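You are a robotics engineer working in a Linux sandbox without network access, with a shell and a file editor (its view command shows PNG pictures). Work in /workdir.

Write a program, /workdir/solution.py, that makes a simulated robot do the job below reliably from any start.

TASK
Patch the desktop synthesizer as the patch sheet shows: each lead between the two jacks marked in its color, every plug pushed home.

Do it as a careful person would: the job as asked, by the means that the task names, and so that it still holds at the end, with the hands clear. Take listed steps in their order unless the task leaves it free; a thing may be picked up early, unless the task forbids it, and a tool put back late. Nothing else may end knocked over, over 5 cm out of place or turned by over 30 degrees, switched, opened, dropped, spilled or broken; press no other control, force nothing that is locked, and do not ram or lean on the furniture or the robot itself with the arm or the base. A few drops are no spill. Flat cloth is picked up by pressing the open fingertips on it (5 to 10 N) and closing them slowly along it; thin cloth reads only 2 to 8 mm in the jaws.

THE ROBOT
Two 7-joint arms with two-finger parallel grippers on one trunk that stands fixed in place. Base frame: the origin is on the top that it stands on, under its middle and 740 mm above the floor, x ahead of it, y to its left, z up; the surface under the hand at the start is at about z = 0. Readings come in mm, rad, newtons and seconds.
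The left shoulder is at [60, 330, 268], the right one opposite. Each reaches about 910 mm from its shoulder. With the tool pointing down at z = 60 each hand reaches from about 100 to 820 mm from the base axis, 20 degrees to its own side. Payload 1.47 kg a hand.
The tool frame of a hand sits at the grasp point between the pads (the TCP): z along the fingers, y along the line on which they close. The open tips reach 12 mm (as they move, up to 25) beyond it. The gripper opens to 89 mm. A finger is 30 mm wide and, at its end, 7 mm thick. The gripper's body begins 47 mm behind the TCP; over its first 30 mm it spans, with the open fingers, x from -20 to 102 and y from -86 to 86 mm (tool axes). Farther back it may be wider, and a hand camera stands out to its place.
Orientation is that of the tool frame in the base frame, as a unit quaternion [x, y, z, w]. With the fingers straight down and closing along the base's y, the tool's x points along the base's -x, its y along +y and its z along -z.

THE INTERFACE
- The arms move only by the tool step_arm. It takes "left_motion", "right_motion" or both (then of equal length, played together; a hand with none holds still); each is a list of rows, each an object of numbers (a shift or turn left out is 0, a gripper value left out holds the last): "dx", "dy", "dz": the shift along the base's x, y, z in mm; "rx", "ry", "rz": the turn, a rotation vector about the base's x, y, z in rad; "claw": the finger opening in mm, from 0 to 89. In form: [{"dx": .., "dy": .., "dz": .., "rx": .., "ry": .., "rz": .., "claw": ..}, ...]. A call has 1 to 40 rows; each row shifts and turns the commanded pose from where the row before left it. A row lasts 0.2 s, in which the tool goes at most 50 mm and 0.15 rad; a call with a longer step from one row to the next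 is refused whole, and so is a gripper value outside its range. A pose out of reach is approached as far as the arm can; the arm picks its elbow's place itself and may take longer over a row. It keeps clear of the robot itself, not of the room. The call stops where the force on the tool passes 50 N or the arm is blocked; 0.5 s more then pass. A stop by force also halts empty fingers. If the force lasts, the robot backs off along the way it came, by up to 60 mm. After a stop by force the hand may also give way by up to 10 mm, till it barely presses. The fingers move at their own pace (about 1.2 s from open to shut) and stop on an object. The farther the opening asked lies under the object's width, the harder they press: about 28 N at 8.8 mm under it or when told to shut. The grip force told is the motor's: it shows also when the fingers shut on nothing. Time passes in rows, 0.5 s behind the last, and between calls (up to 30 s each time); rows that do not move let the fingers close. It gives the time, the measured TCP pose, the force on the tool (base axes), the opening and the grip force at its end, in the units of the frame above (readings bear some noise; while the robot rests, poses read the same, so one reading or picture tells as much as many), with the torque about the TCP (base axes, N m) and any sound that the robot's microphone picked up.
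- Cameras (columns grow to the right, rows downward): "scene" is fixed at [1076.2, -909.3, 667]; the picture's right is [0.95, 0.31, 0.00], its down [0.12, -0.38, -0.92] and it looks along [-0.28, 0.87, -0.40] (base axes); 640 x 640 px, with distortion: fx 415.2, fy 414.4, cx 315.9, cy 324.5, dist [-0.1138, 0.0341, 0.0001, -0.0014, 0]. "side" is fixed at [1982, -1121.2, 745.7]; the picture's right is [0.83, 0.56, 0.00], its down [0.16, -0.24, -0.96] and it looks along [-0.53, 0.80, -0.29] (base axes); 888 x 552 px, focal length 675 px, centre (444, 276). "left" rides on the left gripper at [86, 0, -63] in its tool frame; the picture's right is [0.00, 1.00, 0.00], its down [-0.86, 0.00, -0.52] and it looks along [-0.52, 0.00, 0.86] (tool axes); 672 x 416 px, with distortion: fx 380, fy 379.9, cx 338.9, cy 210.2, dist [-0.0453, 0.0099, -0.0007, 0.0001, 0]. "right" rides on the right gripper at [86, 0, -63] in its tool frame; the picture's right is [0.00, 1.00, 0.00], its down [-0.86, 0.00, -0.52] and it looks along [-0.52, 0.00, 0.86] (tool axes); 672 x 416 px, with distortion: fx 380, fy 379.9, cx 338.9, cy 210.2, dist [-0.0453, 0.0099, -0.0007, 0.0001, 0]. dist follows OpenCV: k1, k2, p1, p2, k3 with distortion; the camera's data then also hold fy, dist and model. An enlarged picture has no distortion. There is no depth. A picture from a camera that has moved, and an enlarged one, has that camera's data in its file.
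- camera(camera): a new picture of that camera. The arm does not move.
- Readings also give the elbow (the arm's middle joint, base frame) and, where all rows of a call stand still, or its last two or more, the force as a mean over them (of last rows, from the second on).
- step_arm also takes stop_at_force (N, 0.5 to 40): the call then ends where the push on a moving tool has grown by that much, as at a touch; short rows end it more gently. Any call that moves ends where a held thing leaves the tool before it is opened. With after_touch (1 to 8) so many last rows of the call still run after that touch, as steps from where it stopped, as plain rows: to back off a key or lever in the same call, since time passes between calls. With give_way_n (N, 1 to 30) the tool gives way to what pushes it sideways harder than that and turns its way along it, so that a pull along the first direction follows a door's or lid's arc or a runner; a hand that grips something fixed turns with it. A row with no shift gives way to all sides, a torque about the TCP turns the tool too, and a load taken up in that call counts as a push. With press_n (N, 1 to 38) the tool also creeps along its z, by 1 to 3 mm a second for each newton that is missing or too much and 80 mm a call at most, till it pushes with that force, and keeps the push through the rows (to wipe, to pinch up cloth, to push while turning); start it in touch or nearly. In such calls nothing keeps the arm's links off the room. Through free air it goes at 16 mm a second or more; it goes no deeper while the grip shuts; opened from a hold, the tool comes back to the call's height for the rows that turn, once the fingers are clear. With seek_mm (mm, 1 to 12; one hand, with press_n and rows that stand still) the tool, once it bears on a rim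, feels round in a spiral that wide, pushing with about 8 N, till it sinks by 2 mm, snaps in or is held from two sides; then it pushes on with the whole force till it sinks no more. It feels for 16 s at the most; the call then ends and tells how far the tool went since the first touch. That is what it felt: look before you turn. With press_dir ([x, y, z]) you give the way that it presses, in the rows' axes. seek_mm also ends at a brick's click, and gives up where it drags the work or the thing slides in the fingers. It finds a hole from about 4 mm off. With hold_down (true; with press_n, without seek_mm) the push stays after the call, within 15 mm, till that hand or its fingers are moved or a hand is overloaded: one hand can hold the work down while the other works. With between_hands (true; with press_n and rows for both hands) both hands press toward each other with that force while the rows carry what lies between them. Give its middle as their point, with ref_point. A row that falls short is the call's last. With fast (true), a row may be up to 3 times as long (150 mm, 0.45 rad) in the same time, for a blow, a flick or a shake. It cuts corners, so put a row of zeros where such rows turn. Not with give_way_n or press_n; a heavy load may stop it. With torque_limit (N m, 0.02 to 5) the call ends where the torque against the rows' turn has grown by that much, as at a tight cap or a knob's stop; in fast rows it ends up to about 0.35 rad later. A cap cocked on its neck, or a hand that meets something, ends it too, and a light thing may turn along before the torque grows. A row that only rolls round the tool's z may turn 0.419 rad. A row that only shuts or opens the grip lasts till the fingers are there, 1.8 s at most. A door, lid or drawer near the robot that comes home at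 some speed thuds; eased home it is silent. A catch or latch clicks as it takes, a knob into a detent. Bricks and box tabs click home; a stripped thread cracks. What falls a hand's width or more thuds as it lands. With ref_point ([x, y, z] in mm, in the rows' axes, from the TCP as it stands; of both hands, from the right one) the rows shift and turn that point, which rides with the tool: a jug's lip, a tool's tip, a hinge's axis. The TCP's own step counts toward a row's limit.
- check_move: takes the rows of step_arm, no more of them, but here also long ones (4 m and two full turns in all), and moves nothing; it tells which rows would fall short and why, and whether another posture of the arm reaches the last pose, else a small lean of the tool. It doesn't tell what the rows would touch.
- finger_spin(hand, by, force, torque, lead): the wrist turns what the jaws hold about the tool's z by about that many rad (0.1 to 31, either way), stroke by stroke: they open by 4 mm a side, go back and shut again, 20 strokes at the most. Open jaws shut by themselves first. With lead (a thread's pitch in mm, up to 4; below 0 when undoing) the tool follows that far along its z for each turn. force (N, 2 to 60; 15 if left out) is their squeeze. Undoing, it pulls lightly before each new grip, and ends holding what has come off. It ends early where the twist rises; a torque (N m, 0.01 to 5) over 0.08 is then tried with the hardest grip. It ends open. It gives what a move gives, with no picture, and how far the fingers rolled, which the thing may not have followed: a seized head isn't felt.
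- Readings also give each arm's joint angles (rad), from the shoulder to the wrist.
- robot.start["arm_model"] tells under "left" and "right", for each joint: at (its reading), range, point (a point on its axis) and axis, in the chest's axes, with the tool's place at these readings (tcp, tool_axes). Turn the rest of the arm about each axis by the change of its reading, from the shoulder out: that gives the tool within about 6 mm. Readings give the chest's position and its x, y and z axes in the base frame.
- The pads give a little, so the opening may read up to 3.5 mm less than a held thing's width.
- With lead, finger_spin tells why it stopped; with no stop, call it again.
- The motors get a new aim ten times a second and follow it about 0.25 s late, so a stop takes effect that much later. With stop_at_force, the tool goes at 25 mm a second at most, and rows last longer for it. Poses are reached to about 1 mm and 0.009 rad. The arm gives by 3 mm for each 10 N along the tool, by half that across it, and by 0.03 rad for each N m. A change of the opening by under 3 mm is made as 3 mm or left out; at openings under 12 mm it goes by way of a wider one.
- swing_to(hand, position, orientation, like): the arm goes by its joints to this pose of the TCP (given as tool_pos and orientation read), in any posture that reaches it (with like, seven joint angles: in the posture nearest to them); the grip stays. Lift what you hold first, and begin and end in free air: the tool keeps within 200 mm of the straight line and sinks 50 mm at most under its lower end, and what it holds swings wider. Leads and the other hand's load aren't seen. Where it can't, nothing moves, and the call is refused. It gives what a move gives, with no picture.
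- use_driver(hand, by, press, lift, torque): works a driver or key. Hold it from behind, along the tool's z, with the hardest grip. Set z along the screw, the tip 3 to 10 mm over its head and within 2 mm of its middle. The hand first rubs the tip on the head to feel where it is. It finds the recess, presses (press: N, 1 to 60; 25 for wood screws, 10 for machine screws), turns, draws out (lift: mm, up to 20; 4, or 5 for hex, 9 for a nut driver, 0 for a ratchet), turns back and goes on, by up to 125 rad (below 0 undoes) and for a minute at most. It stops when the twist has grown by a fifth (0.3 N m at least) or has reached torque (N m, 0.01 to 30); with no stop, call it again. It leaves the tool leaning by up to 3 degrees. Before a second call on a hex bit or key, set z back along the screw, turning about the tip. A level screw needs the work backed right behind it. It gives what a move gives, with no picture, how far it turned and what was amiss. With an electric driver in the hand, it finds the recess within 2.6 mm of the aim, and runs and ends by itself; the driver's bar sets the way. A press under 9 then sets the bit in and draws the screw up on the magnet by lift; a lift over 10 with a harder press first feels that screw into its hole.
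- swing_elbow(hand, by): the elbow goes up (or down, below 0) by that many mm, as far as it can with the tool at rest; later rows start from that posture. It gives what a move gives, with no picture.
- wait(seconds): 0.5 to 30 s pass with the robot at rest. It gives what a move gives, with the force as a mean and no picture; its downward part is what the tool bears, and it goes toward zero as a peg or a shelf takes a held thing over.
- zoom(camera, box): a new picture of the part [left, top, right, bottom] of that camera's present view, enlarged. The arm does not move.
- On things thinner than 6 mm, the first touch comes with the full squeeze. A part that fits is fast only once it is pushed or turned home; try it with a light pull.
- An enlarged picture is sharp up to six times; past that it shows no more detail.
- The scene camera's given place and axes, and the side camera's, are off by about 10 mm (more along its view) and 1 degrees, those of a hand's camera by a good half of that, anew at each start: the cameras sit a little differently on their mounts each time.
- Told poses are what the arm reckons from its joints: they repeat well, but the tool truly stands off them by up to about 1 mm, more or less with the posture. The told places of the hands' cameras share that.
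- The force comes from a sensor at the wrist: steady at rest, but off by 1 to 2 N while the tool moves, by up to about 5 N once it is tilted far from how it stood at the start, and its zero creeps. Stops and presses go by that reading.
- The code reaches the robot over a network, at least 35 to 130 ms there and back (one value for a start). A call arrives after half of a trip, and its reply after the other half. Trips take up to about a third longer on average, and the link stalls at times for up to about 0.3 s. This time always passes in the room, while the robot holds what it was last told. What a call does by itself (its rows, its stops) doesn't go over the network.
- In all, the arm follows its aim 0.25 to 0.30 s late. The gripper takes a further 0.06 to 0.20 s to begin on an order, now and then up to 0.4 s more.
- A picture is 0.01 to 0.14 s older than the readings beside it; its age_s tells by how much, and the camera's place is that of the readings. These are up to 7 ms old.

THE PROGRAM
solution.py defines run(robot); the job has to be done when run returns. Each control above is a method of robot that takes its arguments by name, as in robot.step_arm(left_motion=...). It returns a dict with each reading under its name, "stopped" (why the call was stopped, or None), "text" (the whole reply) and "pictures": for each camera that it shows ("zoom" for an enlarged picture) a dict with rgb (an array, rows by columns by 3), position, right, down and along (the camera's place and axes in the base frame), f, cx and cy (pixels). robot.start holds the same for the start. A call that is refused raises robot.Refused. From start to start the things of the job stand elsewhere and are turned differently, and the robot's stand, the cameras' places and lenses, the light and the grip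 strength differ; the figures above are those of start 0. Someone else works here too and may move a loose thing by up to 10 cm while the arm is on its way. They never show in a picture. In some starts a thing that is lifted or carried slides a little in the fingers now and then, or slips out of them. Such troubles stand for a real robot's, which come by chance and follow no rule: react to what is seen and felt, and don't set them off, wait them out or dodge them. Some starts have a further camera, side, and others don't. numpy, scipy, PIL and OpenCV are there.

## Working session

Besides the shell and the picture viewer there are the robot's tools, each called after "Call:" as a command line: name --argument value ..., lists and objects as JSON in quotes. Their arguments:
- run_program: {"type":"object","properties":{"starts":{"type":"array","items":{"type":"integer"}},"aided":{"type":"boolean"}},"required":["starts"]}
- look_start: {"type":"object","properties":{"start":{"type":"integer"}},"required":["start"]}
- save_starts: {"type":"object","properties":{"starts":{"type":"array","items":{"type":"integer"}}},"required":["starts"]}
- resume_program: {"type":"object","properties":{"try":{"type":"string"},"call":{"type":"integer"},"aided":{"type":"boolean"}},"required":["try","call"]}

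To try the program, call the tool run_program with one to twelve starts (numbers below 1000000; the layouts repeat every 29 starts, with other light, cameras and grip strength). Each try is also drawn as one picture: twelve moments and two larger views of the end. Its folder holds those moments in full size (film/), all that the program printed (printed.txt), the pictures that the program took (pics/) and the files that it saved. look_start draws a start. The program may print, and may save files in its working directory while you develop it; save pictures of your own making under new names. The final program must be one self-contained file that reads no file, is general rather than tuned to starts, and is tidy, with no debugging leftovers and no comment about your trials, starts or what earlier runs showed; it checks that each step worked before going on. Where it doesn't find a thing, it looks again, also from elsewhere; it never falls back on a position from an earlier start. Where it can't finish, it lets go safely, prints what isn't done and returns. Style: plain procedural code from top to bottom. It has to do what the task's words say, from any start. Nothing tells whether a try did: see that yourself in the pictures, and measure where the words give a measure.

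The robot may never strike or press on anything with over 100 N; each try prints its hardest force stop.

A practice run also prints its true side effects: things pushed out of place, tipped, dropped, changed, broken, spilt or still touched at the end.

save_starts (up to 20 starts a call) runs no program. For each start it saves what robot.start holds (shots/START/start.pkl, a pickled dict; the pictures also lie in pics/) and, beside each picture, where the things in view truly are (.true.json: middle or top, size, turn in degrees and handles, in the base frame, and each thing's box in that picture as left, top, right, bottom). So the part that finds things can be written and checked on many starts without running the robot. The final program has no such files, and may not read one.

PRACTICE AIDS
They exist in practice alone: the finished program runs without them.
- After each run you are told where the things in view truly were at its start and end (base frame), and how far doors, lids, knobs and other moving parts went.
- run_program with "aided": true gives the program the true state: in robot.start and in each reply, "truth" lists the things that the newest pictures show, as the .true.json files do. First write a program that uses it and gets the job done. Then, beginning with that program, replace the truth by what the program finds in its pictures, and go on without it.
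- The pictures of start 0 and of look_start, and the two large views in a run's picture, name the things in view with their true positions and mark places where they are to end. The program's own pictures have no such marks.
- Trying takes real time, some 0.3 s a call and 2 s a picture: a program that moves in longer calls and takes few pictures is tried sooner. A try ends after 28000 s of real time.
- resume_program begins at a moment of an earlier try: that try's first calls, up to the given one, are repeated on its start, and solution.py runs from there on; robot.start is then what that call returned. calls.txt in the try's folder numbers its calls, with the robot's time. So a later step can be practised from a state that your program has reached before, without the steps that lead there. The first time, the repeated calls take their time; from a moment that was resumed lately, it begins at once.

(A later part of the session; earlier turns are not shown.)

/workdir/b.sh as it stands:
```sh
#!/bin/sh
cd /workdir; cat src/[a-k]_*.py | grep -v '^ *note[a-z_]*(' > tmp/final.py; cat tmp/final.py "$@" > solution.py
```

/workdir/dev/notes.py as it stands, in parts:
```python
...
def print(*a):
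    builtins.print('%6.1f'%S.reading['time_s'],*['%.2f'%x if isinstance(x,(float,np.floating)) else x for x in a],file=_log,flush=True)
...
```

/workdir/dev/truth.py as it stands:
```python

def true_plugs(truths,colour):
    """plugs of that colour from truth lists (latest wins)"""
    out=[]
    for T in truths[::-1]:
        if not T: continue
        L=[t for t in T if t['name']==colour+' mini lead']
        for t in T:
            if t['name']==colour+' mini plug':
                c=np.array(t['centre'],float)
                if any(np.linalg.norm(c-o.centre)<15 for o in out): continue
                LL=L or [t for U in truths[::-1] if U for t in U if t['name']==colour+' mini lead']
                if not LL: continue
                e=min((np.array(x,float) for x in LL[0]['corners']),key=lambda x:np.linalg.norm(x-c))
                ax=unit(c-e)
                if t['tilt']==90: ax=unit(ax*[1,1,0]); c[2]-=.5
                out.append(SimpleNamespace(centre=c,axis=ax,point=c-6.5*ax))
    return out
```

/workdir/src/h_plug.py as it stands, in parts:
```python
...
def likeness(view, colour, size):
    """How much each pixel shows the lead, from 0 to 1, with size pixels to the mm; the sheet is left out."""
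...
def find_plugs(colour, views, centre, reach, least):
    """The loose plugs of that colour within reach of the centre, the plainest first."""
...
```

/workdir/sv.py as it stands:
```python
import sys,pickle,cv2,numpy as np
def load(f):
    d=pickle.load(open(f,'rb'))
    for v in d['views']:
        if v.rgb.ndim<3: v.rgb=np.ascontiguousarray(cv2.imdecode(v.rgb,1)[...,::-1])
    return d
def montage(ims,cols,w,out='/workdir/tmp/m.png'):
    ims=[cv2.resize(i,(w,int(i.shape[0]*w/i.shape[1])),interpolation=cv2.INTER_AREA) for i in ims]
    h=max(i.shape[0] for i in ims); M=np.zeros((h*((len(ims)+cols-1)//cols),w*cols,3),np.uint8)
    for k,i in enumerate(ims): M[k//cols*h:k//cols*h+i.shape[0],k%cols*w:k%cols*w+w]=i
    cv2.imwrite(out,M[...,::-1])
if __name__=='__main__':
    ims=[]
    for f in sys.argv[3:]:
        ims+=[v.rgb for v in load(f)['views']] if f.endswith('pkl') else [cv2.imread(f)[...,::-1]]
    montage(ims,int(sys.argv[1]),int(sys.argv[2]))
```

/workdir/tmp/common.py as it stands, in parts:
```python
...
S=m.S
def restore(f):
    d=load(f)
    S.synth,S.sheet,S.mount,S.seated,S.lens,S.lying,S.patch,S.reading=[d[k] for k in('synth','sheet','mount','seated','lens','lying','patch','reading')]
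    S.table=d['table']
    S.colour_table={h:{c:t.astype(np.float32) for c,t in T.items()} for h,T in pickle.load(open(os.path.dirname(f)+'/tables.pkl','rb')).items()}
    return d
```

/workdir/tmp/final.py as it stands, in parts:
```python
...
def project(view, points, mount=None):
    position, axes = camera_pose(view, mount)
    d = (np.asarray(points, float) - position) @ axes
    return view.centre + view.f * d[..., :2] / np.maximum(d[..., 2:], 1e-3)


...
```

```bash
cd /workdir; for s in 2 1 4; do echo "=== $s"; cat runs/020_start$s/log.txt | grep -v -E 'found|^  '| cut -c1-150 | sed -e 's/ w 1[0-9.]* [0-9.]*$//' ; done
```

```text
=== 2
 114.5   calibrated 14 [409.  -69.2  50. ] [ 1.4 -4.7 -4.  -4.8 -0.3 -5.7] [ -0.   -2.5  -9.8  -5.3 -12.3   5.8] own 0.52
 196.2   plan red right j2 3.14 edge95 wall(-225,5) yaw 20 H 330 rest [-196. -180.  -41.] -79
 210.9   seen 0.95 [-329.8 -206.8  -35.6] yaw -95 dip 0 off 1 err [-0.5 -0.5  0.9] 1 deg
 210.9   then right j2 3.14 edge90 wall(-225,5) yaw 20 H 330 rest [-196. -180.  -41.] -79
 222.4   picked T tilt 90 [19.6  0.2 19. ] z14 at [-329.1 -194.2  -41.9] F [0.1 0.2 0.5]
 237.7   start T tilt 60 [20.2  0.2 19.8] z49 at [-272.1    4.7    4.8] F [-0.5 -0.3 -0.5]
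 241.1   turned True T tilt 62 [19.1 -0.8 21.7] z49 at [-262.8    6.     2.6] F [-0.4 -0.3 -0.2]
 244.5   held [32.9 -0.6 32.4] tilt 62.64 contrast 2.02
 245.7   start T tilt 80 [19.1 -0.2 21.3] z54 at [-270.2    5.2    1.1] F [-0.1 -0.2  0.4]
 247.4   turned True T tilt 79 [19.1  0.1 20.9] z54 at [-264.3    5.     0.9] F [-0.4  0.2  0.4]
 249.6   held [32.8 -0.4 32.8] tilt 61.84 contrast 1.97
 250.8   start T tilt 80 [20.1 -0.1 21.7] z54 at [-271.1    5.2    1.2] F [-0.5  0.2  0.6]
 252.7   turned True T tilt 79 [19.3 -0.  21.3] z54 at [-264.4    4.8    1.1] F [-0.9 -2.   0.4]
 254.9   held [33.1 -0.3 32.7] tilt 62.27 contrast 2.60
 256.1   start T tilt 80 [19.9 -0.2 21.6] z54 at [-270.     5.     1.3] F [-0.3  0.4  0.2]
 257.8   turned True T tilt 80 [19.3 -0.3 21.5] z54 at [-264.3    5.4    1.1] F [-0.3 -1.3  0.4]
 260.1   held [33.1 -0.3 32.7] tilt 62.29 contrast 2.21
 260.1 The red lead: the plug did not stand up in the fingers
 260.1   == fail_red 0 real 379 cpu 33
 288.4   plan red move right 0.44 [array([-114., -135.]), array([ 180., -135.])]
 300.7   seen 0.96 [-210.9 -126.   -43.7] yaw -4 dip 0 off 1 err [-2.4  0.5  0.1] 2 deg
 300.7   plan red right j2 3.05 edge90 wall(-225,5) yaw 20 H 330 rest [-196. -180.  -41.] -79
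 310.8   picked T tilt 88 [20.   0.3 19.2] z6 at [-222.  -125.4  -49.7] F [-0.1 -0.3  0.1]
 324.4   start T tilt 58 [19.8 -0.1 19.9] z50 at [-272.7    4.5    5.5] F [-0.3 -0.3 -0.7]
 327.7   turned True T tilt 62 [20.1  0.3 21.1] z48 at [-263.     6.1    1.5] F [-0.3 -0.2 -0.5]
 330.9   held [32.9 -0.2 32.2] tilt 62.96 contrast 2.35
 332.1   start T tilt 80 [19.8  0.5 21. ] z54 at [-270.9    5.8    0.9] F [-0.3 -0.1  0.3]
 334.0   turned True T tilt 80 [19.9 -0.6 21.1] z54 at [-264.9    5.1    1.2] F [ 0.1 -0.8 -0.5]
 336.2   held [32.8 -0.4 32.3] tilt 62.81 contrast 2.54
 337.4   start T tilt 80 [19.6  0.2 20.1] z55 at [-270.7    5.6    1. ] F [0.  0.3 0.3]
 339.3   turned True T tilt 80 [19.8 -0.5 20.2] z55 at [-264.9    5.1    1.2] F [-0.5 -1.9  0.4]
 341.5   held [32.9 -0.5 32.2] tilt 62.90 contrast 2.36
 342.7   start T tilt 80 [19.9  0.1 20.3] z55 at [-270.     5.4    1.2] F [-0.5  0.1  0.1]
 344.4   turned True T tilt 80 [19.7  0.1 20.6] z55 at [-264.8    4.9    1.5] F [ 0.2 -1.3 -0.6]
 346.6   held [32.6 -0.4 32.5] tilt 62.19 contrast 2.16
 346.6 The red lead: the plug did not stand up in the fingers
 346.6   == fail_red 0 real 525 cpu 38
 374.0   plan red move right 0.84 [array([-114., -135.]), array([ 180., -135.])]
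 391.2   seen 0.95 [-226.7 -149.2  -43.6] yaw -11 dip 4 off 2 err [-2.4 -0.6 -0.1] 1 deg
 391.2   plan red right j2 3.05 edge85 wall(-225,5) yaw 20 H 330 rest [-196. -180.  -41.] -79
 408.0   picked T tilt 86 [20.7 -0.2 20. ] z6 at [-238.3 -146.7  -49. ] F [0.  0.1 0.7]
 422.9   start T tilt 61 [20.1 -0.1 20.1] z51 at [-271.3    4.3    5.3] F [-0.2 -0.5 -0.2]
 425.6   turned True T tilt 65 [19.6  0.1 20.6] z49 at [-263.8    6.     1.1] F [-0.4 -0.4 -0.2]
 428.8   held [33.3 -0.4 32.6] tilt 62.68 contrast 2.54
 430.0   start T tilt 80 [20.4 -0.5 20.8] z55 at [-271.5    4.7    1.7] F [-0.2  0.2 -0.1]
 431.9   turned True T tilt 80 [20.  -0.  20.5] z55 at [-265.1    5.7    1.4] F [-0.1 -1.1 -0.1]
 434.1   held [33.5 -0.6 32.8] tilt 62.44 contrast 2.12
 435.2   start T tilt 80 [19.7 -0.5 21.1] z54 at [-269.8    4.7    0.8] F [-0.1 -0.2 -0.3]
 437.0   turned True T tilt 80 [20.1 -0.  21. ] z55 at [-265.1    5.7    1.9] F [ 0.5 -0.5 -0.3]
 439.2   held [33.1 -0.2 32.3] tilt 63.00 contrast 2.40
 440.4   start T tilt 80 [19.7  0.3 21.1] z54 at [-269.9    4.5    1.1] F [-0.1  0.2 -0.4]
 442.1   turned True T tilt 79 [19.9  0.3 20.5] z55 at [-265.1    5.1    1.5] F [ 0.2 -0.7  0. ]
 444.4   held [33.2 -0.6 32.4] tilt 62.93 contrast 2.32
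 444.4 The red lead: the plug did not stand up in the fingers
 444.4   == fail_red 0 real 721 cpu 44
 473.8   plan red right j2 3.07 edge49 wall(-225,5) yaw 20 H 330 rest [-196. -180.  -41.] -79
 484.2   seen 0.97 [-187.4 -153.3  -40.4] yaw 79 dip -11 off 36 err [-0.5  1.   2.2] 5 deg
 484.2   plan red move right 0.43 [array([-114., -135.]), array([ 180., -135.])]
 498.4   picked T tilt 95 [-6.7 -0.5 20.4] z8 at [-188.  -152.7  -46.6] F [-0.5  0.   0.3]
 516.3   == red 0 real 830 cpu 49
 516.3   plan red right j2 3.05 edge73 wall(-225,5) yaw 20 H 330 rest [-196. -180.  -41.] -79
 529.9   seen 0.93 [-115.3 -136.9  -42.2] yaw -178 dip -9 off 3 err [0.2 0.3 0.5] 3 deg
 529.9   then right j2 3.11 edge99 wall(-225,-25) yaw 20 H 330 rest [-196. -180.  -41.] -76
 539.2   picked T tilt 75 [-23.8  10.1  18.9] z7 at [-102.8 -137.4  -48.9] F [-0.1 -0.1  0.2]
 548.0   SOUND ['heard: thud']
 556.8   start T tilt 57 [18.9 -0.7 18.4] z49 at [-272.3  -25.2    5.9] F [-0.2 -1.  -0.9]
 561.4   turned True T tilt 64 [18.5 -0.1 21.2] z49 at [-262.   -23.8    1.7] F [-0.2 -0.1 -0.5]
 564.6   held [31.5 -0.3 32.4] tilt 61.37 contrast 2.07
 565.8   start T tilt 83 [17.8 -0.2 21.2] z54 at [-270.4  -24.7    0.7] F [-0.6  0.2  0. ]
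 567.8   turned True T tilt 83 [18.8  0.3 21.6] z54 at [-263.4  -25.2    1.1] F [-0.3 -1.3 -0.4]
 570.1   held [31.7 -0.4 32.5] tilt 61.26 contrast 2.07
 571.2   start T tilt 83 [18.1  0.1 21.7] z54 at [-269.6  -24.8    1.1] F [-0.7  0.1  0.3]
 573.1   turned True T tilt 83 [18.8 -0.2 21. ] z55 at [-263.3  -24.7    1.4] F [ 0.1 -1.  -0.2]
 575.3   held [31.6 -0.3 32.5] tilt 61.32 contrast 2.44
 576.5   start T tilt 83 [18.  -0.6 21.5] z54 at [-269.5  -25.5    1. ] F [ 0.3  0.1 -0.1]
 578.4   turned True T tilt 83 [18.8 -0.3 21.7] z54 at [-263.3  -24.7    1.1] F [ 0.6 -1.3 -0.1]
 580.6   held [31.5 -0.5 32.4] tilt 61.32 contrast 2.39
 580.6 The red lead: the plug did not stand up in the fingers
 580.6   == fail_red 0 real 960 cpu 51
 623.7 enough
=== 1
 110.5   calibrated 14 [ 235.  -190.4   50. ] [-2.2 -3.1  2.5 16.1  4.5 -5.7] [-1.5  0.4 -0.6 -2.4 11.8 -7.2] own 0.17
 164.5   plan white move right 1.48 [array([-336.,  -69.]), array([ -60., -170.])]
 185.3 The white lead: the white plug is not where it was
 185.3   == fail_white 0 real 243 cpu 29
 207.0   plan white right j15 9.67 edge92 wall(-150,-80) yaw 100 H 390 rest [ -28. -225.  -41.] -61
 219.0 The white lead: the white plug is not where it was
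 219.0   == fail_white 0 real 287 cpu 34
 256.0   plan white right j15 9.68 edge92 wall(-150,-80) yaw 100 H 390 rest [ -28. -225.  -41.] -61
 266.9 The white lead: the white plug is not where it was
 266.9   == fail_white 0 real 347 cpu 40
 303.8   plan white right j15 9.25 edge88 wall(-150,-80) yaw 120 H 390 rest [ -68. -194.  -41.] -66
 313.1 The white lead: the white plug is not where it was
 313.1   == fail_white 0 real 399 cpu 46
 365.5   plan white right j15 9.25 edge89 wall(-150,-80) yaw 120 H 390 rest [ -68. -194.  -41.] -66
 376.8 The white lead: the white plug is not where it was
 376.8   == fail_white 0 real 465 cpu 54
 432.1   plan white right j15 9.25 edge89 wall(-150,-80) yaw 120 H 390 rest [ -68. -194.  -41.] -66
 443.0 The white lead: the white plug is not where it was
 443.0   == fail_white 0 real 532 cpu 62
 480.9   plan white right j15 9.25 edge88 wall(-150,-80) yaw 120 H 390 rest [ -68. -194.  -41.] -66
 490.4 The white lead: the white plug is not where it was
 490.4   == fail_white 0 real 591 cpu 68
 511.1   plan white right j15 9.25 edge89 wall(-150,-80) yaw 120 H 390 rest [ -68. -194.  -41.] -66
 522.9 The white lead: the white plug is not where it was
 522.9   == fail_white 0 real 633 cpu 73
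 526.5   plan blue right j11 6.91 edge88 wall(-200,-80) yaw 100 H 390 rest [ -60. -193.  -41.] -51
 536.2   seen 0.94 [371.9  54.  -35.6] yaw 84 dip 0 off 0 err [-0.9  0.6  0.9] 0 deg
 536.2   then right j11 6.83 edge90 wall(-200,-80) yaw 100 H 390 rest [ -60. -193.  -41.] -51
 544.1   picked T tilt 90 [19.5  0.  19.5] z14 at [370.4  42.  -41.5] F [0.  0.3 0.1]
 561.7   start T tilt 60 [20.4 -0.6 20.2] z49 at [-200.1 -127.5    5.1] F [0.1 0.  0. ]
 567.2   turned False T tilt 84 [19.  -0.7 21.5] z55 at [-199.1  -97.4    1.5] F [-0.1  0.2  0. ]
 569.5   held [34.4  0.1 32.3] tilt 64.15 contrast 2.47
 570.6   start T tilt 80 [18.8 -0.5 21.1] z54 at [-200.2 -125.4    1.2] F [0.1 0.4 0.3]
 572.8   turned False T tilt 84 [19.2 -0.1 21.2] z56 at [-199.8  -98.6    2.2] F [-0.2  0.2  0.1]
 575.1   held [34.4  0.1 32.2] tilt 64.28 contrast 2.33
 576.2   start T tilt 80 [19.7 -0.2 20.8] z55 at [-200.3 -125.3    2.2] F [-0.2 -0.2  0.2]
 578.5   turned False T tilt 84 [19.6 -0.4 21.2] z56 at [-199.5  -98.     2.2] F [-0.1  0.3  0.1]
 580.8   held [34.2  0.2 32.6] tilt 63.45 contrast 2.46
 581.8   start T tilt 81 [19.5 -0.1 21.1] z55 at [-199.6 -125.2    2.1] F [ 0.3  0.2 -0.1]
 583.9   turned False T tilt 84 [19.2 -0.1 21. ] z56 at [-199.8  -98.6    2.1] F [0.2 0.3 0. ]
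 586.2   held [34.1 -0.1 32.4] tilt 63.64 contrast 2.40
 586.2 The blue lead: the plug did not stand up in the fingers
 586.2   == fail_blue 0 real 804 cpu 77
 627.4   synth moved [8.2 1.2 0. ] 3 17
 627.4 enough
=== 4
 101.3   calibrated 14 [236.9 112.4  50. ] [ -1.3   1.3  -8.5  -8.2   3.9 -11.7] [-3.8  1.4  7.1  8.6  2.  -8.2] own 0.24
 192.3   plan red left j1 7.67 edge90 wall(100,-80) yaw 100 H 330 rest [ -31. -154.  -41.] -131
 213.6   seen 0.96 [-330.9    5.5  -35.8] yaw 97 dip 0 off 2 err [-1.3 -0.5  0.7] 0 deg
 213.6   then left j1 7.37 edge90 wall(100,-80) yaw 100 H 330 rest [ -31. -154.  -41.] -131
 221.2   picked T tilt 90 [19.1 -0.2 19.1] z14 at [-329.7   -5.7  -41.9] F [-1.1  0.8  3.3]
 235.4   start T tilt 59 [20.  -0.3 19.1] z51 at [ 100.3 -127.5    6.1] F [-0.3  0.4  0.1]
 238.5   turned True T tilt 65 [19.5 -0.3 20.7] z47 at [  98.7 -118.     0.5] F [-0.3  0.2 -0.1]
 241.8   held [36.   0.4 27.9] tilt 72.89 contrast 1.36
 243.7   start T tilt 75 [19.9  0.  20.1] z53 at [  99.7 -125.8    2.5] F [ 0.  -0.1  0. ]
 245.6   turned True T tilt 75 [19.3 -0.2 20.4] z51 at [  98.9 -119.2    0.6] F [-0.6  0.   0.2]
 248.1   held [37.1  0.3 26.3] tilt 76.40 contrast 1.23
 250.1   start T tilt 71 [19.6  0.4 20.3] z52 at [ 100.3 -125.4    3. ] F [-0.1  0.4  0. ]
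 252.3   turned True T tilt 74 [19.2  0.  20.2] z51 at [  99.6 -119.     0.8] F [-0.4  0.1 -0.1]
 255.0   held [36.4  0.4 27.4] tilt 73.99 contrast 1.37
 256.8   start T tilt 73 [19.1  0.3 20.4] z53 at [ 100.6 -125.8    3.1] F [ 0.   0.2 -0.2]
 258.6   turned True T tilt 74 [19.2  0.3 20.1] z52 at [  99.4 -119.     1.5] F [-1.1  0.3  0.2]
 261.3   held [36.3  0.6 27. ] tilt 74.78 contrast 1.44
 261.3 The red lead: the plug did not stand up in the fingers
 261.3   == fail_red 0 real 395 cpu 26
 302.0 The red lead: no way to take a plug of the red lead
 302.0   == fail_red 0 real 463 cpu 30
 332.5 The red lead: no way to take a plug of the red lead
 332.5   == fail_red 0 real 493 cpu 34
 358.4   plan red right j1 7.55 corner59 wall(100,-80) yaw 60 H 390 rest [ -31. -154.  -41.] -131
 373.6 The red lead: the red plug is not where it was
 373.6   == fail_red 0 real 534 cpu 37
 392.7 The red lead: no way to take a plug of the red lead
 392.7   == fail_red 0 real 558 cpu 40
 408.7   plan red right j1 7.51 corner59 wall(100,-80) yaw 60 H 390 rest [ -31. -154.  -41.] -131
 419.8 The red lead: the red plug is not where it was
 419.8   == fail_red 0 real 590 cpu 44
 440.2 The red lead: no way to take a plug of the red lead
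 440.2   == fail_red 0 real 618 cpu 47
 456.9 The red lead: no way to take a plug of the red lead
 456.9   == fail_red 0 real 641 cpu 51
 461.9   plan orange left j5 5.71 edge88 wall(150,-80) yaw 120 H 390 rest [   6. -161.  -41.] -138
 482.2   seen 0.87 [-394.2   -3.1  -37.2] yaw 97 dip 0 off 1 err [-1.2 -0.6 -0.7] 0 deg
 482.2   then left j5 5.42 edge89 wall(150,-80) yaw 120 H 390 rest [   6. -161.  -41.] -138
 488.9   touched at [0.8 0.4 1.5]
 491.1   picked T tilt 90 [20.1 -0.4 19.9] z14 at [-392.7  -15.4  -40.9] F [0.  0.  0.1]
 508.6   start T tilt 61 [20.3  0.1 20. ] z49 at [ 149.3 -126.8    4.6] F [-0.2  0.2  0.4]
 511.9   turned True T tilt 65 [19.4  0.  22.1] z48 at [ 148.9 -117.8    1.5] F [-0.4  0.1  0. ]
 515.1   held [33.4  0.6 34.3] tilt 59.91 contrast 2.39
 516.2   start T tilt 83 [20.5 -0.3 22.9] z53 at [ 150.2 -125.     0.9] F [-0.3  0.1  0.2]
 518.6   turned True T tilt 84 [19.8 -0.3 22.6] z54 at [ 149.7 -105.2    1.6] F [-1.6 -0.1 -0.3]
 520.9   held [33.8  0.4 34.1] tilt 60.56 contrast 2.05
 522.1   start T tilt 84 [20.2 -0.  22.6] z54 at [ 150.2 -125.7    1.7] F [-0.6 -0.3  0.2]
 524.6   turned True T tilt 84 [19.5 -0.3 21.9] z54 at [ 149.7 -105.     1.2] F [-1.1  0.3  0.9]
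 527.1   held [33.9  0.2 33.1] tilt 62.28 contrast 2.26
 528.2   start T tilt 83 [20.1  0.4 22.1] z54 at [ 150.8 -125.5    1.9] F [-0.6 -0.1  0. ]
 529.9   turned True T tilt 83 [19.5  0.1 22.2] z53 at [ 149.3 -119.2    0.9] F [-0.3  0.   0.1]
 532.0   held [34.   0.5 32.6] tilt 63.30 contrast 2.07
 532.0 The orange lead: the plug did not stand up in the fingers
 532.0   == fail_orange 0 real 812 cpu 54
 561.5 The orange lead: no way to take a plug of the orange lead
 561.5   == fail_orange 0 real 881 cpu 58
 578.4   plan orange right j5 6.02 edge92 wall(150,-80) yaw 120 H 390 rest [   6. -161.  -41.] -138
 602.9   seen 0.97 [ 249.  -178.4  -45. ] yaw -37 dip -1 off 0 err [-0.  -0.6 -0.5] 1 deg
 602.9   then right j5 6.93 corner59 wall(-100,-80) yaw -160 H 390 rest [  46. -130.  -41.] -15
 613.4   picked T tilt 90 [-1.8  0.3 26.2] z6 at [ 254.4 -182.4  -42.1] F [-0.3  0.4 -0.6]
 635.0   start T tilt 59 [-2.  -0.1 26.5] z52 at [ -99.5 -107.4    3.5] F [ 0.2  0.4 -0.6]
 637.3   turned False T tilt 51 [-2.   0.6 28. ] z54 at [-101.2  -93.4    7. ] F [-13.2  -0.2   3. ]
 639.4   held [ 4.1  0.4 47.3] tilt 30.85 contrast 3.05
 640.7   start T tilt 47 [-3.7 -0.4 28.7] z51 at [ -99.4 -103.7    4.7] F [ 0.1  0.7 -0.7]
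 643.0   turned False T tilt 16 [-8.2 -0.  31.5] z49 at [-100.7  -78.1    5.4] F [-3.2  1.5 -0.2]
 645.5   held [-2.7  0.3 49.7] tilt 16.60 contrast 4.38
 653.4   aim slid 0.70 hole offset [ 0.4 -0.3  0. ] 1
 656.4   touch -0.41 [0.1 0.3 0.2]
 661.1   entered 3.25 [-0.2 -1.1  3.9]
 661.1   in T tilt 0 [-7.7  0.2 31.5] z67 at [-101.3    5.2   21. ] F [ 0.  -0.9  3.5]
 668.4   press 10.8 [ 0.  -0.9 16.6] True
 674.9   == orange 1 real 1078 cpu 64
 674.9 enough
```

```bash
cd /workdir; grep -n -E ' 63[4-9]\.| 64[0-3]\.' runs/020_start4/calls.txt | cut -c1-400 | head -20; ls runs/020_start4 | head -30; grep -v -E 'found|^  ' runs/019_start0/log.txt | cut -c1-150 | grep -E 'picked|start|turned|held' | head -30
```

```text
475:475 635.0 s step_arm
476:476 635.1 s camera
477:477 637.3 s step_arm
478:478 637.3 s camera
479:479 638.3 s step_arm
480:480 639.4 s wait
481:481 639.4 s zoom
482:482 640.7 s step_arm
483:483 640.8 s camera
484:484 643.0 s step_arm
485:485 643.0 s camera
calls.txt
film
film.png
log.txt
pics
printed.txt
s0261_fail_red.jpg
s0302_fail_red.jpg
s0332_fail_red.jpg
s0373_fail_red.jpg
s0392_fail_red.jpg
s0419_fail_red.jpg
s0440_fail_red.jpg
s0456_fail_red.jpg
s0532_fail_orange.jpg
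s0561_fail_orange.jpg
s0674_orange.jpg
solution.py
views
 187.3   picked T tilt 90 [ 2.6  1.1 25.7] z14 at [-289.6   58.6  -37.7] F [ 0.8 -0.2  0.1] w 11.20 27.60
 202.2   start T tilt 70 [ 3.2  0.8 26.4] z54 at [-199.5 -113.5    6.3] F [ 0.  -0.1 -0.5] w 11.20 28.40
 204.3   turned T tilt 27 [-5.5  0.8 32.7] z48 at [-199.7  -87.7    6.5] F [0.1 0.2 0. ] w 11.20 27.90
 206.8   held [ 2.4 -2.  51.8] tilt 25.49 contrast 2.68
 253.2   picked T tilt 74 [-4.9 -2.  33.7] z7 at [ -50.8 -160.3  -34.9] F [ 0.3 -0.3 -0.4] w 11.20 2.60
 262.1   start T tilt 51 [-5.2 -2.2 33.6] z58 at [-199.9  -90.9   17.4] F [ 0.2  0.2 -0.4] w 11.20 2.70
 308.8   picked T tilt 71 [-1.7 -0.5 27.2] z8 at [ -96.2 -197.2  -40.2] F [ 0.  -0.3 -0.5] w 11.90 17.50
 316.2   start T tilt 57 [-2.3 -0.7 27.6] z65 at [-200.2  -90.9   18.4] F [ 0.6  0.2 -0.6] w 11.90 17.60
 320.6   turned T tilt 48 [-3.3 -1.1 28.7] z27 at [-200.6  -92.   -18.5] F [ 1.1 -0.1 -0.1] w 11.20 16.40
 323.3   held [13.1 -2.1 43.2] tilt 46.63 contrast 3.10
 367.0   picked T tilt 72 [-1.4 -1.6 23.4] z8 at [ -96.1 -189.1  -42.9] F [ 0.7 -0.3 -0.5] w 11.60 27.90
 372.5   start T tilt 71 [-2.1 -1.3 24.1] z68 at [-199.8  -90.7   17.9] F [ 0.5  0.1 -0.5] w 11.60 28.00
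 528.8   picked T tilt 90 [-2.9 -1.  28.6] z14 at [-352.7 -233.9  -33.9] F [ 0.  -0.2 -0.7] w 11.20 28.20
 546.6   start T tilt 62 [-2.3  1.  29.2] z51 at [  -0.5 -113.3    6. ] F [ 1.1  0.3 -0.4] w 11.20 27.20
 548.8   turned T tilt 28 [-7.9  1.3 33.1] z48 at [  0.1 -89.6   6.9] F [ 3.8  0.1 -0.2] w 11.20 27.60
 551.4   held [ 1.3 -1.6 49.4] tilt 25.59 contrast 2.72
 616.2   picked T tilt 73 [-3.2 -0.1 20.6] z7 at [-137.9 -199.   -46.6] F [0.9 0.1 0.4] w 11.20 2.20
 623.0   start T tilt 73 [-2.8 -1.6 20.1] z72 at [-149.9  -90.3   17.9] F [ 1.2 -0.2  0.1] w 11.20 2.90
 628.4   turned T tilt 35 [-0.6 -0.8 18.3] z38 at [-150.   -87.1  -17.8] F [ 1.4  0.  -0.1] w 11.20 22.90
 630.9   held [ 8.3 -1.6 41.4] tilt 42.32 contrast 2.47
```

```bash
cd /workdir; grep -n -A28 'def stand_up' tmp/src_019/j_handle.py; grep -n -A22 'def pivot_stations' tmp/src_019/i_plan.py; grep -n -i 'pinch' tmp/src_019/*.py | head
```

```text
51:def stand_up(plan):
52-    """Turn the plug in the fingers against the synthesizer's front; gives its tip and tilt in the tool."""
53-    hand, inward = plan.hand, S.synth.axes[:, 1]
54-    start, end, clear = [station_pose(station) for station in plan.pivot]
55-    go_along(hand, plan.pivot[:1], 5, stop_at_force=6)
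56-    settle(hand, start, 0.8)
57-    note_held("start", hand)
58-    for further in (0, 3, 6):
59-        if plan.by_pin:
60-            glide(hand, [shifted(end, further * inward)], 4, stop_at_force=16)
61-        else:
62-            glide(hand, [end], 5, stop_at_force=10)
63-            note_held("down", hand)
64-            check_grip(hand)
65-            glide(hand, [shifted(end, 5 * inward)], 1.2, stop_at_force=2.5)
66-            set_grip(hand, 0)
67-        note_held("turned", hand)
68-        check_grip(hand)
69-        glide(hand, [clear], 8)
70-        held = measure_held(hand, plan.by_pin)
71-        if held is not None and np.radians(5) < held[1] < np.radians(30 if plan.by_pin and further < 6 else 36):
72-            return held
73-        if not plan.by_pin:
74-            break
75-    raise Setback("the plug did not stand up in the fingers")
76-
77-
78-def aim(hand, jack, tip, tilt):
79-    """Where the camera sees the jack, and where the tip is now that the plug may have slid a little."""
56:def pivot_stations(u, by_pin):
57-    """Before the push against the front, at its end, and clear of the wall again."""
58-    places = ((33, 6), (8, 6), (27, 14)) if by_pin else ((10.4, 18), (10.4, -18), (26, -10))
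59-    yaw = S.synth.yaw + (np.pi / 2 if by_pin else -np.pi / 2)
60-    return [(to_base(S.synth, [u, -SYNTH_HALF[1] - gap, z]), yaw, 0.0) for gap, z in places]
61-
62-
63-def jack_station(jack, yaw, height, tilt=UPRIGHT_TILT):
64-    """The plug upright, with its tip so high over the jack."""
65-    return to_base(S.synth, JACKS[jack] + UP * (height + POINT_TO_TIP)), yaw, -tilt
66-
67-
68-def arch_points():
69-    """Points along the cables of the finished leads."""
70-    points, angle = [np.array([[0, 0, -999.0]])], np.linspace(0, np.pi, 13)[:, None]
71-    for colour in set(S.seated.values()):
72-        ends = JACKS[[jack for jack in S.seated if S.seated[jack] == colour]]
73-        if len(ends) == 2:
74-            height = 0.45 * np.sqrt(max(CABLE_LENGTH ** 2 - ((ends[1] - ends[0]) ** 2).sum(), 0))
75-            points.append(ends[0] + (ends[1] - ends[0]) * (1 - np.cos(angle)) / 2 + UP * (35 + height * np.sin(angle)))
76-    return to_base(S.synth, np.concatenate(points))
77-
78-
tmp/src_019/h_plug.py:181:    pinch = np.array([-11.8 if by_pin else -9.3, 0.0, 22.0])  # the point of the pads that it has turned about
tmp/src_019/h_plug.py:182:    tip, tilt = pinch + 31 * held_axis(0.4), 0.4
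tmp/src_019/h_plug.py:195:        return np.r_[pixels[0], pixels[1, 1], np.cross(x[:3] - pinch, held_axis(x[3]))[1]]
```

```bash
cd /workdir; cat tmp/common.py; cat > tmp/q1.py <<'E'
import pickle,glob,sys,numpy as np
for r in sys.argv[1:]:
    last=None
    for f in sorted(glob.glob(r+'/views/0*.pkl')):
        d=pickle.load(open(f,'rb'))
        for v in d['views'][:1]:
            for t in v.truth or []:
                if 'synth' in t['name']:
                    c=np.round(t['centre'],1).tolist(),t.get('turn')
                    if last is None or np.abs(np.array(c[0])-last[0]).max()>0.4: print(f,t['name'],c,d['synth'].origin.round(1),np.degrees(d['synth'].yaw).round(1)); last=c
E
python3 tmp/q1.py runs/020_start{0,1,2,4} | cut -c1-170; grep found runs/020_start1/log.txt | grep white | cut -c1-120 | head -20
```

```text
import sys; sys.path.insert(0,'/workdir')
import pickle,time,glob,os,json,numpy as np,cv2
import solution as m
from sv import load,montage
from types import SimpleNamespace as NS
np.set_printoptions(precision=1,suppress=True,linewidth=170)
S=m.S
def restore(f):
    d=load(f)
    S.synth,S.sheet,S.mount,S.seated,S.lens,S.lying,S.patch,S.reading=[d[k] for k in('synth','sheet','mount','seated','lens','lying','patch','reading')]
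    S.table=d['table']
    S.colour_table={h:{c:t.astype(np.float32) for c,t in T.items()} for h,T in pickle.load(open(os.path.dirname(f)+'/tables.pkl','rb')).items()}
    return d
 164.5   found white 0.84 [276.8  64.  -33.6] [0.1 1.  0.1]
 164.5   found white 0.76 [ 249.2 -226.7  -33.1] [-0.1 -1.  -0. ]
 207.0   found white 0.94 [276.4  63.8 -35.1] [0.1 1.  0. ]
 207.0   found white 0.72 [15.4  8.4 -1.1] [-0.4  0.2 -0.9]
 239.8   found white 0.90 [276.4  63.8 -34.9] [0.1 1.  0. ]
 256.0   found white 0.73 [ 248.2 -227.3  -34.7] [-0.1 -1.  -0. ]
 287.9   found white 0.91 [276.5  63.7 -34.9] [ 0.1  1.  -0. ]
 303.8   found white 0.65 [ 246.6 -229.1  -35.2] [-0.2 -1.  -0.2]
 334.0   found white 0.94 [276.4  64.  -35.2] [ 0.1  1.  -0. ]
 365.5   found white 0.68 [ 248.3 -227.4  -34.8] [-0.1 -1.  -0. ]
 399.2   found white 0.90 [276.3  63.7 -35. ] [ 0.1  1.  -0. ]
 432.1   found white 0.84 [ 248.5 -226.9  -34.6] [-0.1 -1.   0. ]
 465.0   found white 0.92 [276.4  63.8 -35.2] [ 0.1  1.  -0. ]
 480.9   found white 0.72 [ 244.2 -231.3  -39. ] [-0.2 -1.  -0.1]
 511.1   found white 0.93 [276.7  63.9 -35.3] [ 0.1  1.  -0. ]
 511.1   found white 0.73 [15.2  8.5 -2.2] [-0.4  0.2 -0.9]
```

```bash
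cd /workdir; cat sv.py; ls runs/020_start1/views | head -30; python3 - <<'E'
import pickle,glob
d=pickle.load(open(sorted(glob.glob('/workdir/runs/020_start1/views/*plug*.pkl'))[0],'rb'))
print([ (t['name'],t['centre']) for t in d['views'][0].truth])
E
cat runs/020_start1/printed.txt | tail -5 | cut -c1-600
```

```text
import sys,pickle,cv2,numpy as np
def load(f):
    d=pickle.load(open(f,'rb'))
    for v in d['views']:
        if v.rgb.ndim<3: v.rgb=np.ascontiguousarray(cv2.imdecode(v.rgb,1)[...,::-1])
    return d
def montage(ims,cols,w,out='/workdir/tmp/m.png'):
    ims=[cv2.resize(i,(w,int(i.shape[0]*w/i.shape[1])),interpolation=cv2.INTER_AREA) for i in ims]
    h=max(i.shape[0] for i in ims); M=np.zeros((h*((len(ims)+cols-1)//cols),w*cols,3),np.uint8)
    for k,i in enumerate(ims): M[k//cols*h:k//cols*h+i.shape[0],k%cols*w:k%cols*w+w]=i
    cv2.imwrite(out,M[...,::-1])
if __name__=='__main__':
    ims=[]
    for f in sys.argv[3:]:
        ims+=[v.rgb for v in load(f)['views']] if f.endswith('pkl') else [cv2.imread(f)[...,::-1]]
    montage(ims,int(sys.argv[1]),int(sys.argv[2]))
0139_search.pkl
0164_search.pkl
0185_plug.pkl
0207_search.pkl
0219_plug.pkl
0239_search.pkl
0256_search.pkl
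0266_plug.pkl
0287_search.pkl
0303_search.pkl
0313_plug.pkl
0334_search.pkl
0350_search.pkl
0365_search.pkl
0376_plug.pkl
0399_search.pkl
0416_search.pkl
0432_search.pkl
0443_plug.pkl
0465_search.pkl
0480_search.pkl
0490_plug.pkl
0511_search.pkl
0522_plug.pkl
0536_plug.pkl
0569_held.pkl
0575_held.pkl
0580_held.pkl
0586_held.pkl
0627_search.pkl
[('red mini lead', [151.0, 140.0, 11.0]), ('red mini plug', [-2.0, 148.0, 14.0]), ('red mini plug', [304.0, 131.0, 14.0]), ('orange mini lead', [155.0, 203.0, 11.0]), ('orange mini plug', [1.0, 212.0, 14.0]), ('orange mini plug', [308.0, 195.0, 14.0]), ('yellow mini lead', [169.0, -490.0, 11.0]), ('yellow mini plug', [15.0, -485.0, 14.0]), ('yellow mini plug', [322.0, -495.0, 14.0]), ('green mini lead', [153.0, 172.0, 11.0]), ('green mini plug', [0.0, 180.0, 14.0]), ('green mini plug', [306.0, 163.0, 14.0]), ('blue mini lead', [167.0, -554.0, 11.0]), ('blue mini plug', [13.0, -549.0, 14.0]), ('blue mini plug', [320.0, -559.0, 14.0]), ('purple mini lead', [149.0, 108.0, 11.0])]
```

```bash
cd /workdir; python3 sv.py 2 640 runs/020_start1/views/0219_plug.pkl runs/020_start1/views/0207_search.pkl; ls shots | head -40; python3 - <<'E'
import pickle,glob,numpy as np
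np.set_printoptions(precision=1,suppress=True)
d=pickle.load(open('/workdir/runs/020_start1/views/0219_plug.pkl','rb'))
print(d['centre'],d['synth'].origin,np.degrees(d['synth'].yaw))
for f in sorted(glob.glob('/workdir/runs/020_start1/views/0*.pkl')):
  d=pickle.load(open(f,'rb'))
  for v in d['views'][:1]:
    x=[(t['name'],t['centre']) for t in v.truth if 'white' in t['name'] or 'mini' not in t['name']]
    if x: print(f[-16:],x)
E
```

```text
0
1
10
11
12
13
14
15
16
17
18
19
2
20
21
22
23
24
25
26
27
28
3
4
5
6
7
8
9
[ 316.3 -462.3   14.9] [ 235.  -190.4   50. ] 273.6583090651918
```

View /workdir/tmp/m.png

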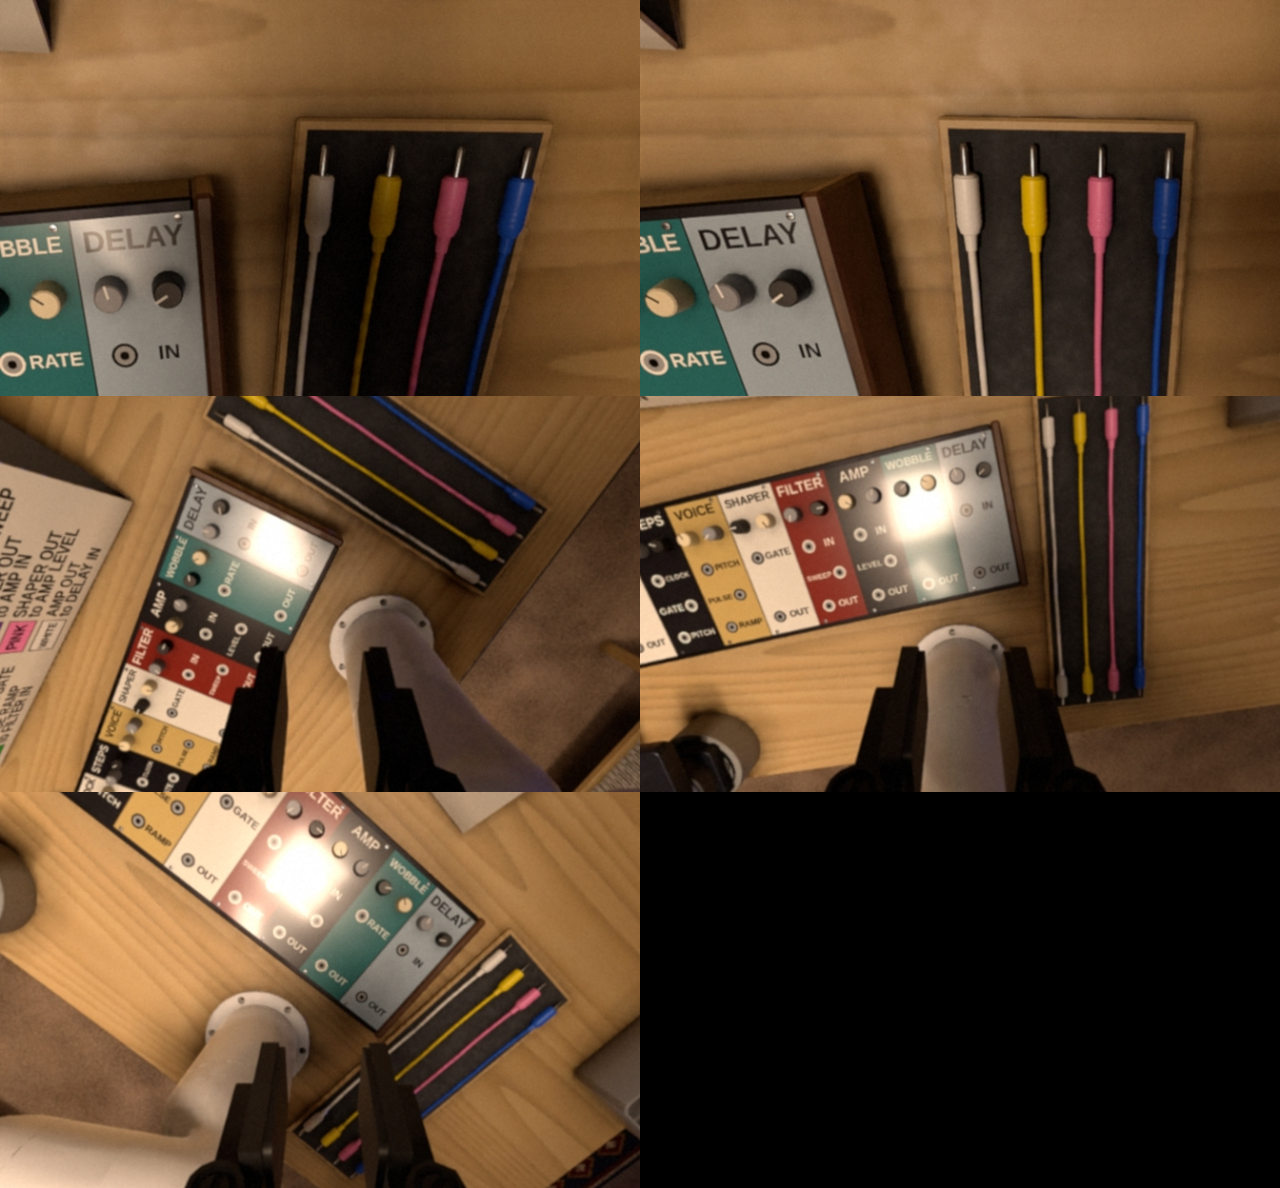

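```bash
cd /workdir; ./b.sh dev/truth.py; cat > tmp/q2.py <<'E'
from common import *
d=restore('/workdir/runs/020_start1/views/0219_plug.pkl')
ims=[]
for v in d['views']:
    size=v.f/(1.1*v.told[0][2]); im=m.likeness(v,'white',size)
    px=m.project(v,d['centre']).astype(int); print(v.rgb[px[1]-2:px[1]+3,px[0]-2:px[0]+3].mean((0,1)), v.rgb[20:40,400:440].mean((0,1)), size)
    ims.append(np.repeat((im*255).astype(np.uint8)[...,None],3,2))
print([(round(p.score,2),p.point) for p in m.find_plugs('white',d['views'],d['centre'],130,0.1)])
T=S.colour_table['right']['white']; k=np.unravel_index(T.argmax(),T.shape); print(np.array(k)*8+4)
montage(ims,2,500)
E
cd tmp; python3 q2.py
```

```text
[86.1 70.1 54.4] [123.9  86.9  47.9] 1.8843720712277412
[209.7 180.1 151.4] [168.5 125.6  82.3] 1.8783981292019876
[(np.float64(0.59), array([ 308.1, -387.2,   51.5])), (np.float64(0.57), array([ 272. , -390.5,   65.4])), (np.float64(0.55), array([ 263.5, -364.7,   47.8])), (np.float64(0.54), array([ 314.1, -362.1,   47.1])), (np.float64(0.53), array([ 314.3, -461.3,    9.8])), (np.float64(0.52), array([ 311.7, -376.9,   31.5])), (np.float64(0.46), array([ 257. , -399.1,   50. ])), (np.float64(0.36), array([ 263.7, -343.7,   77.4]))]
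[252 220 180]
```

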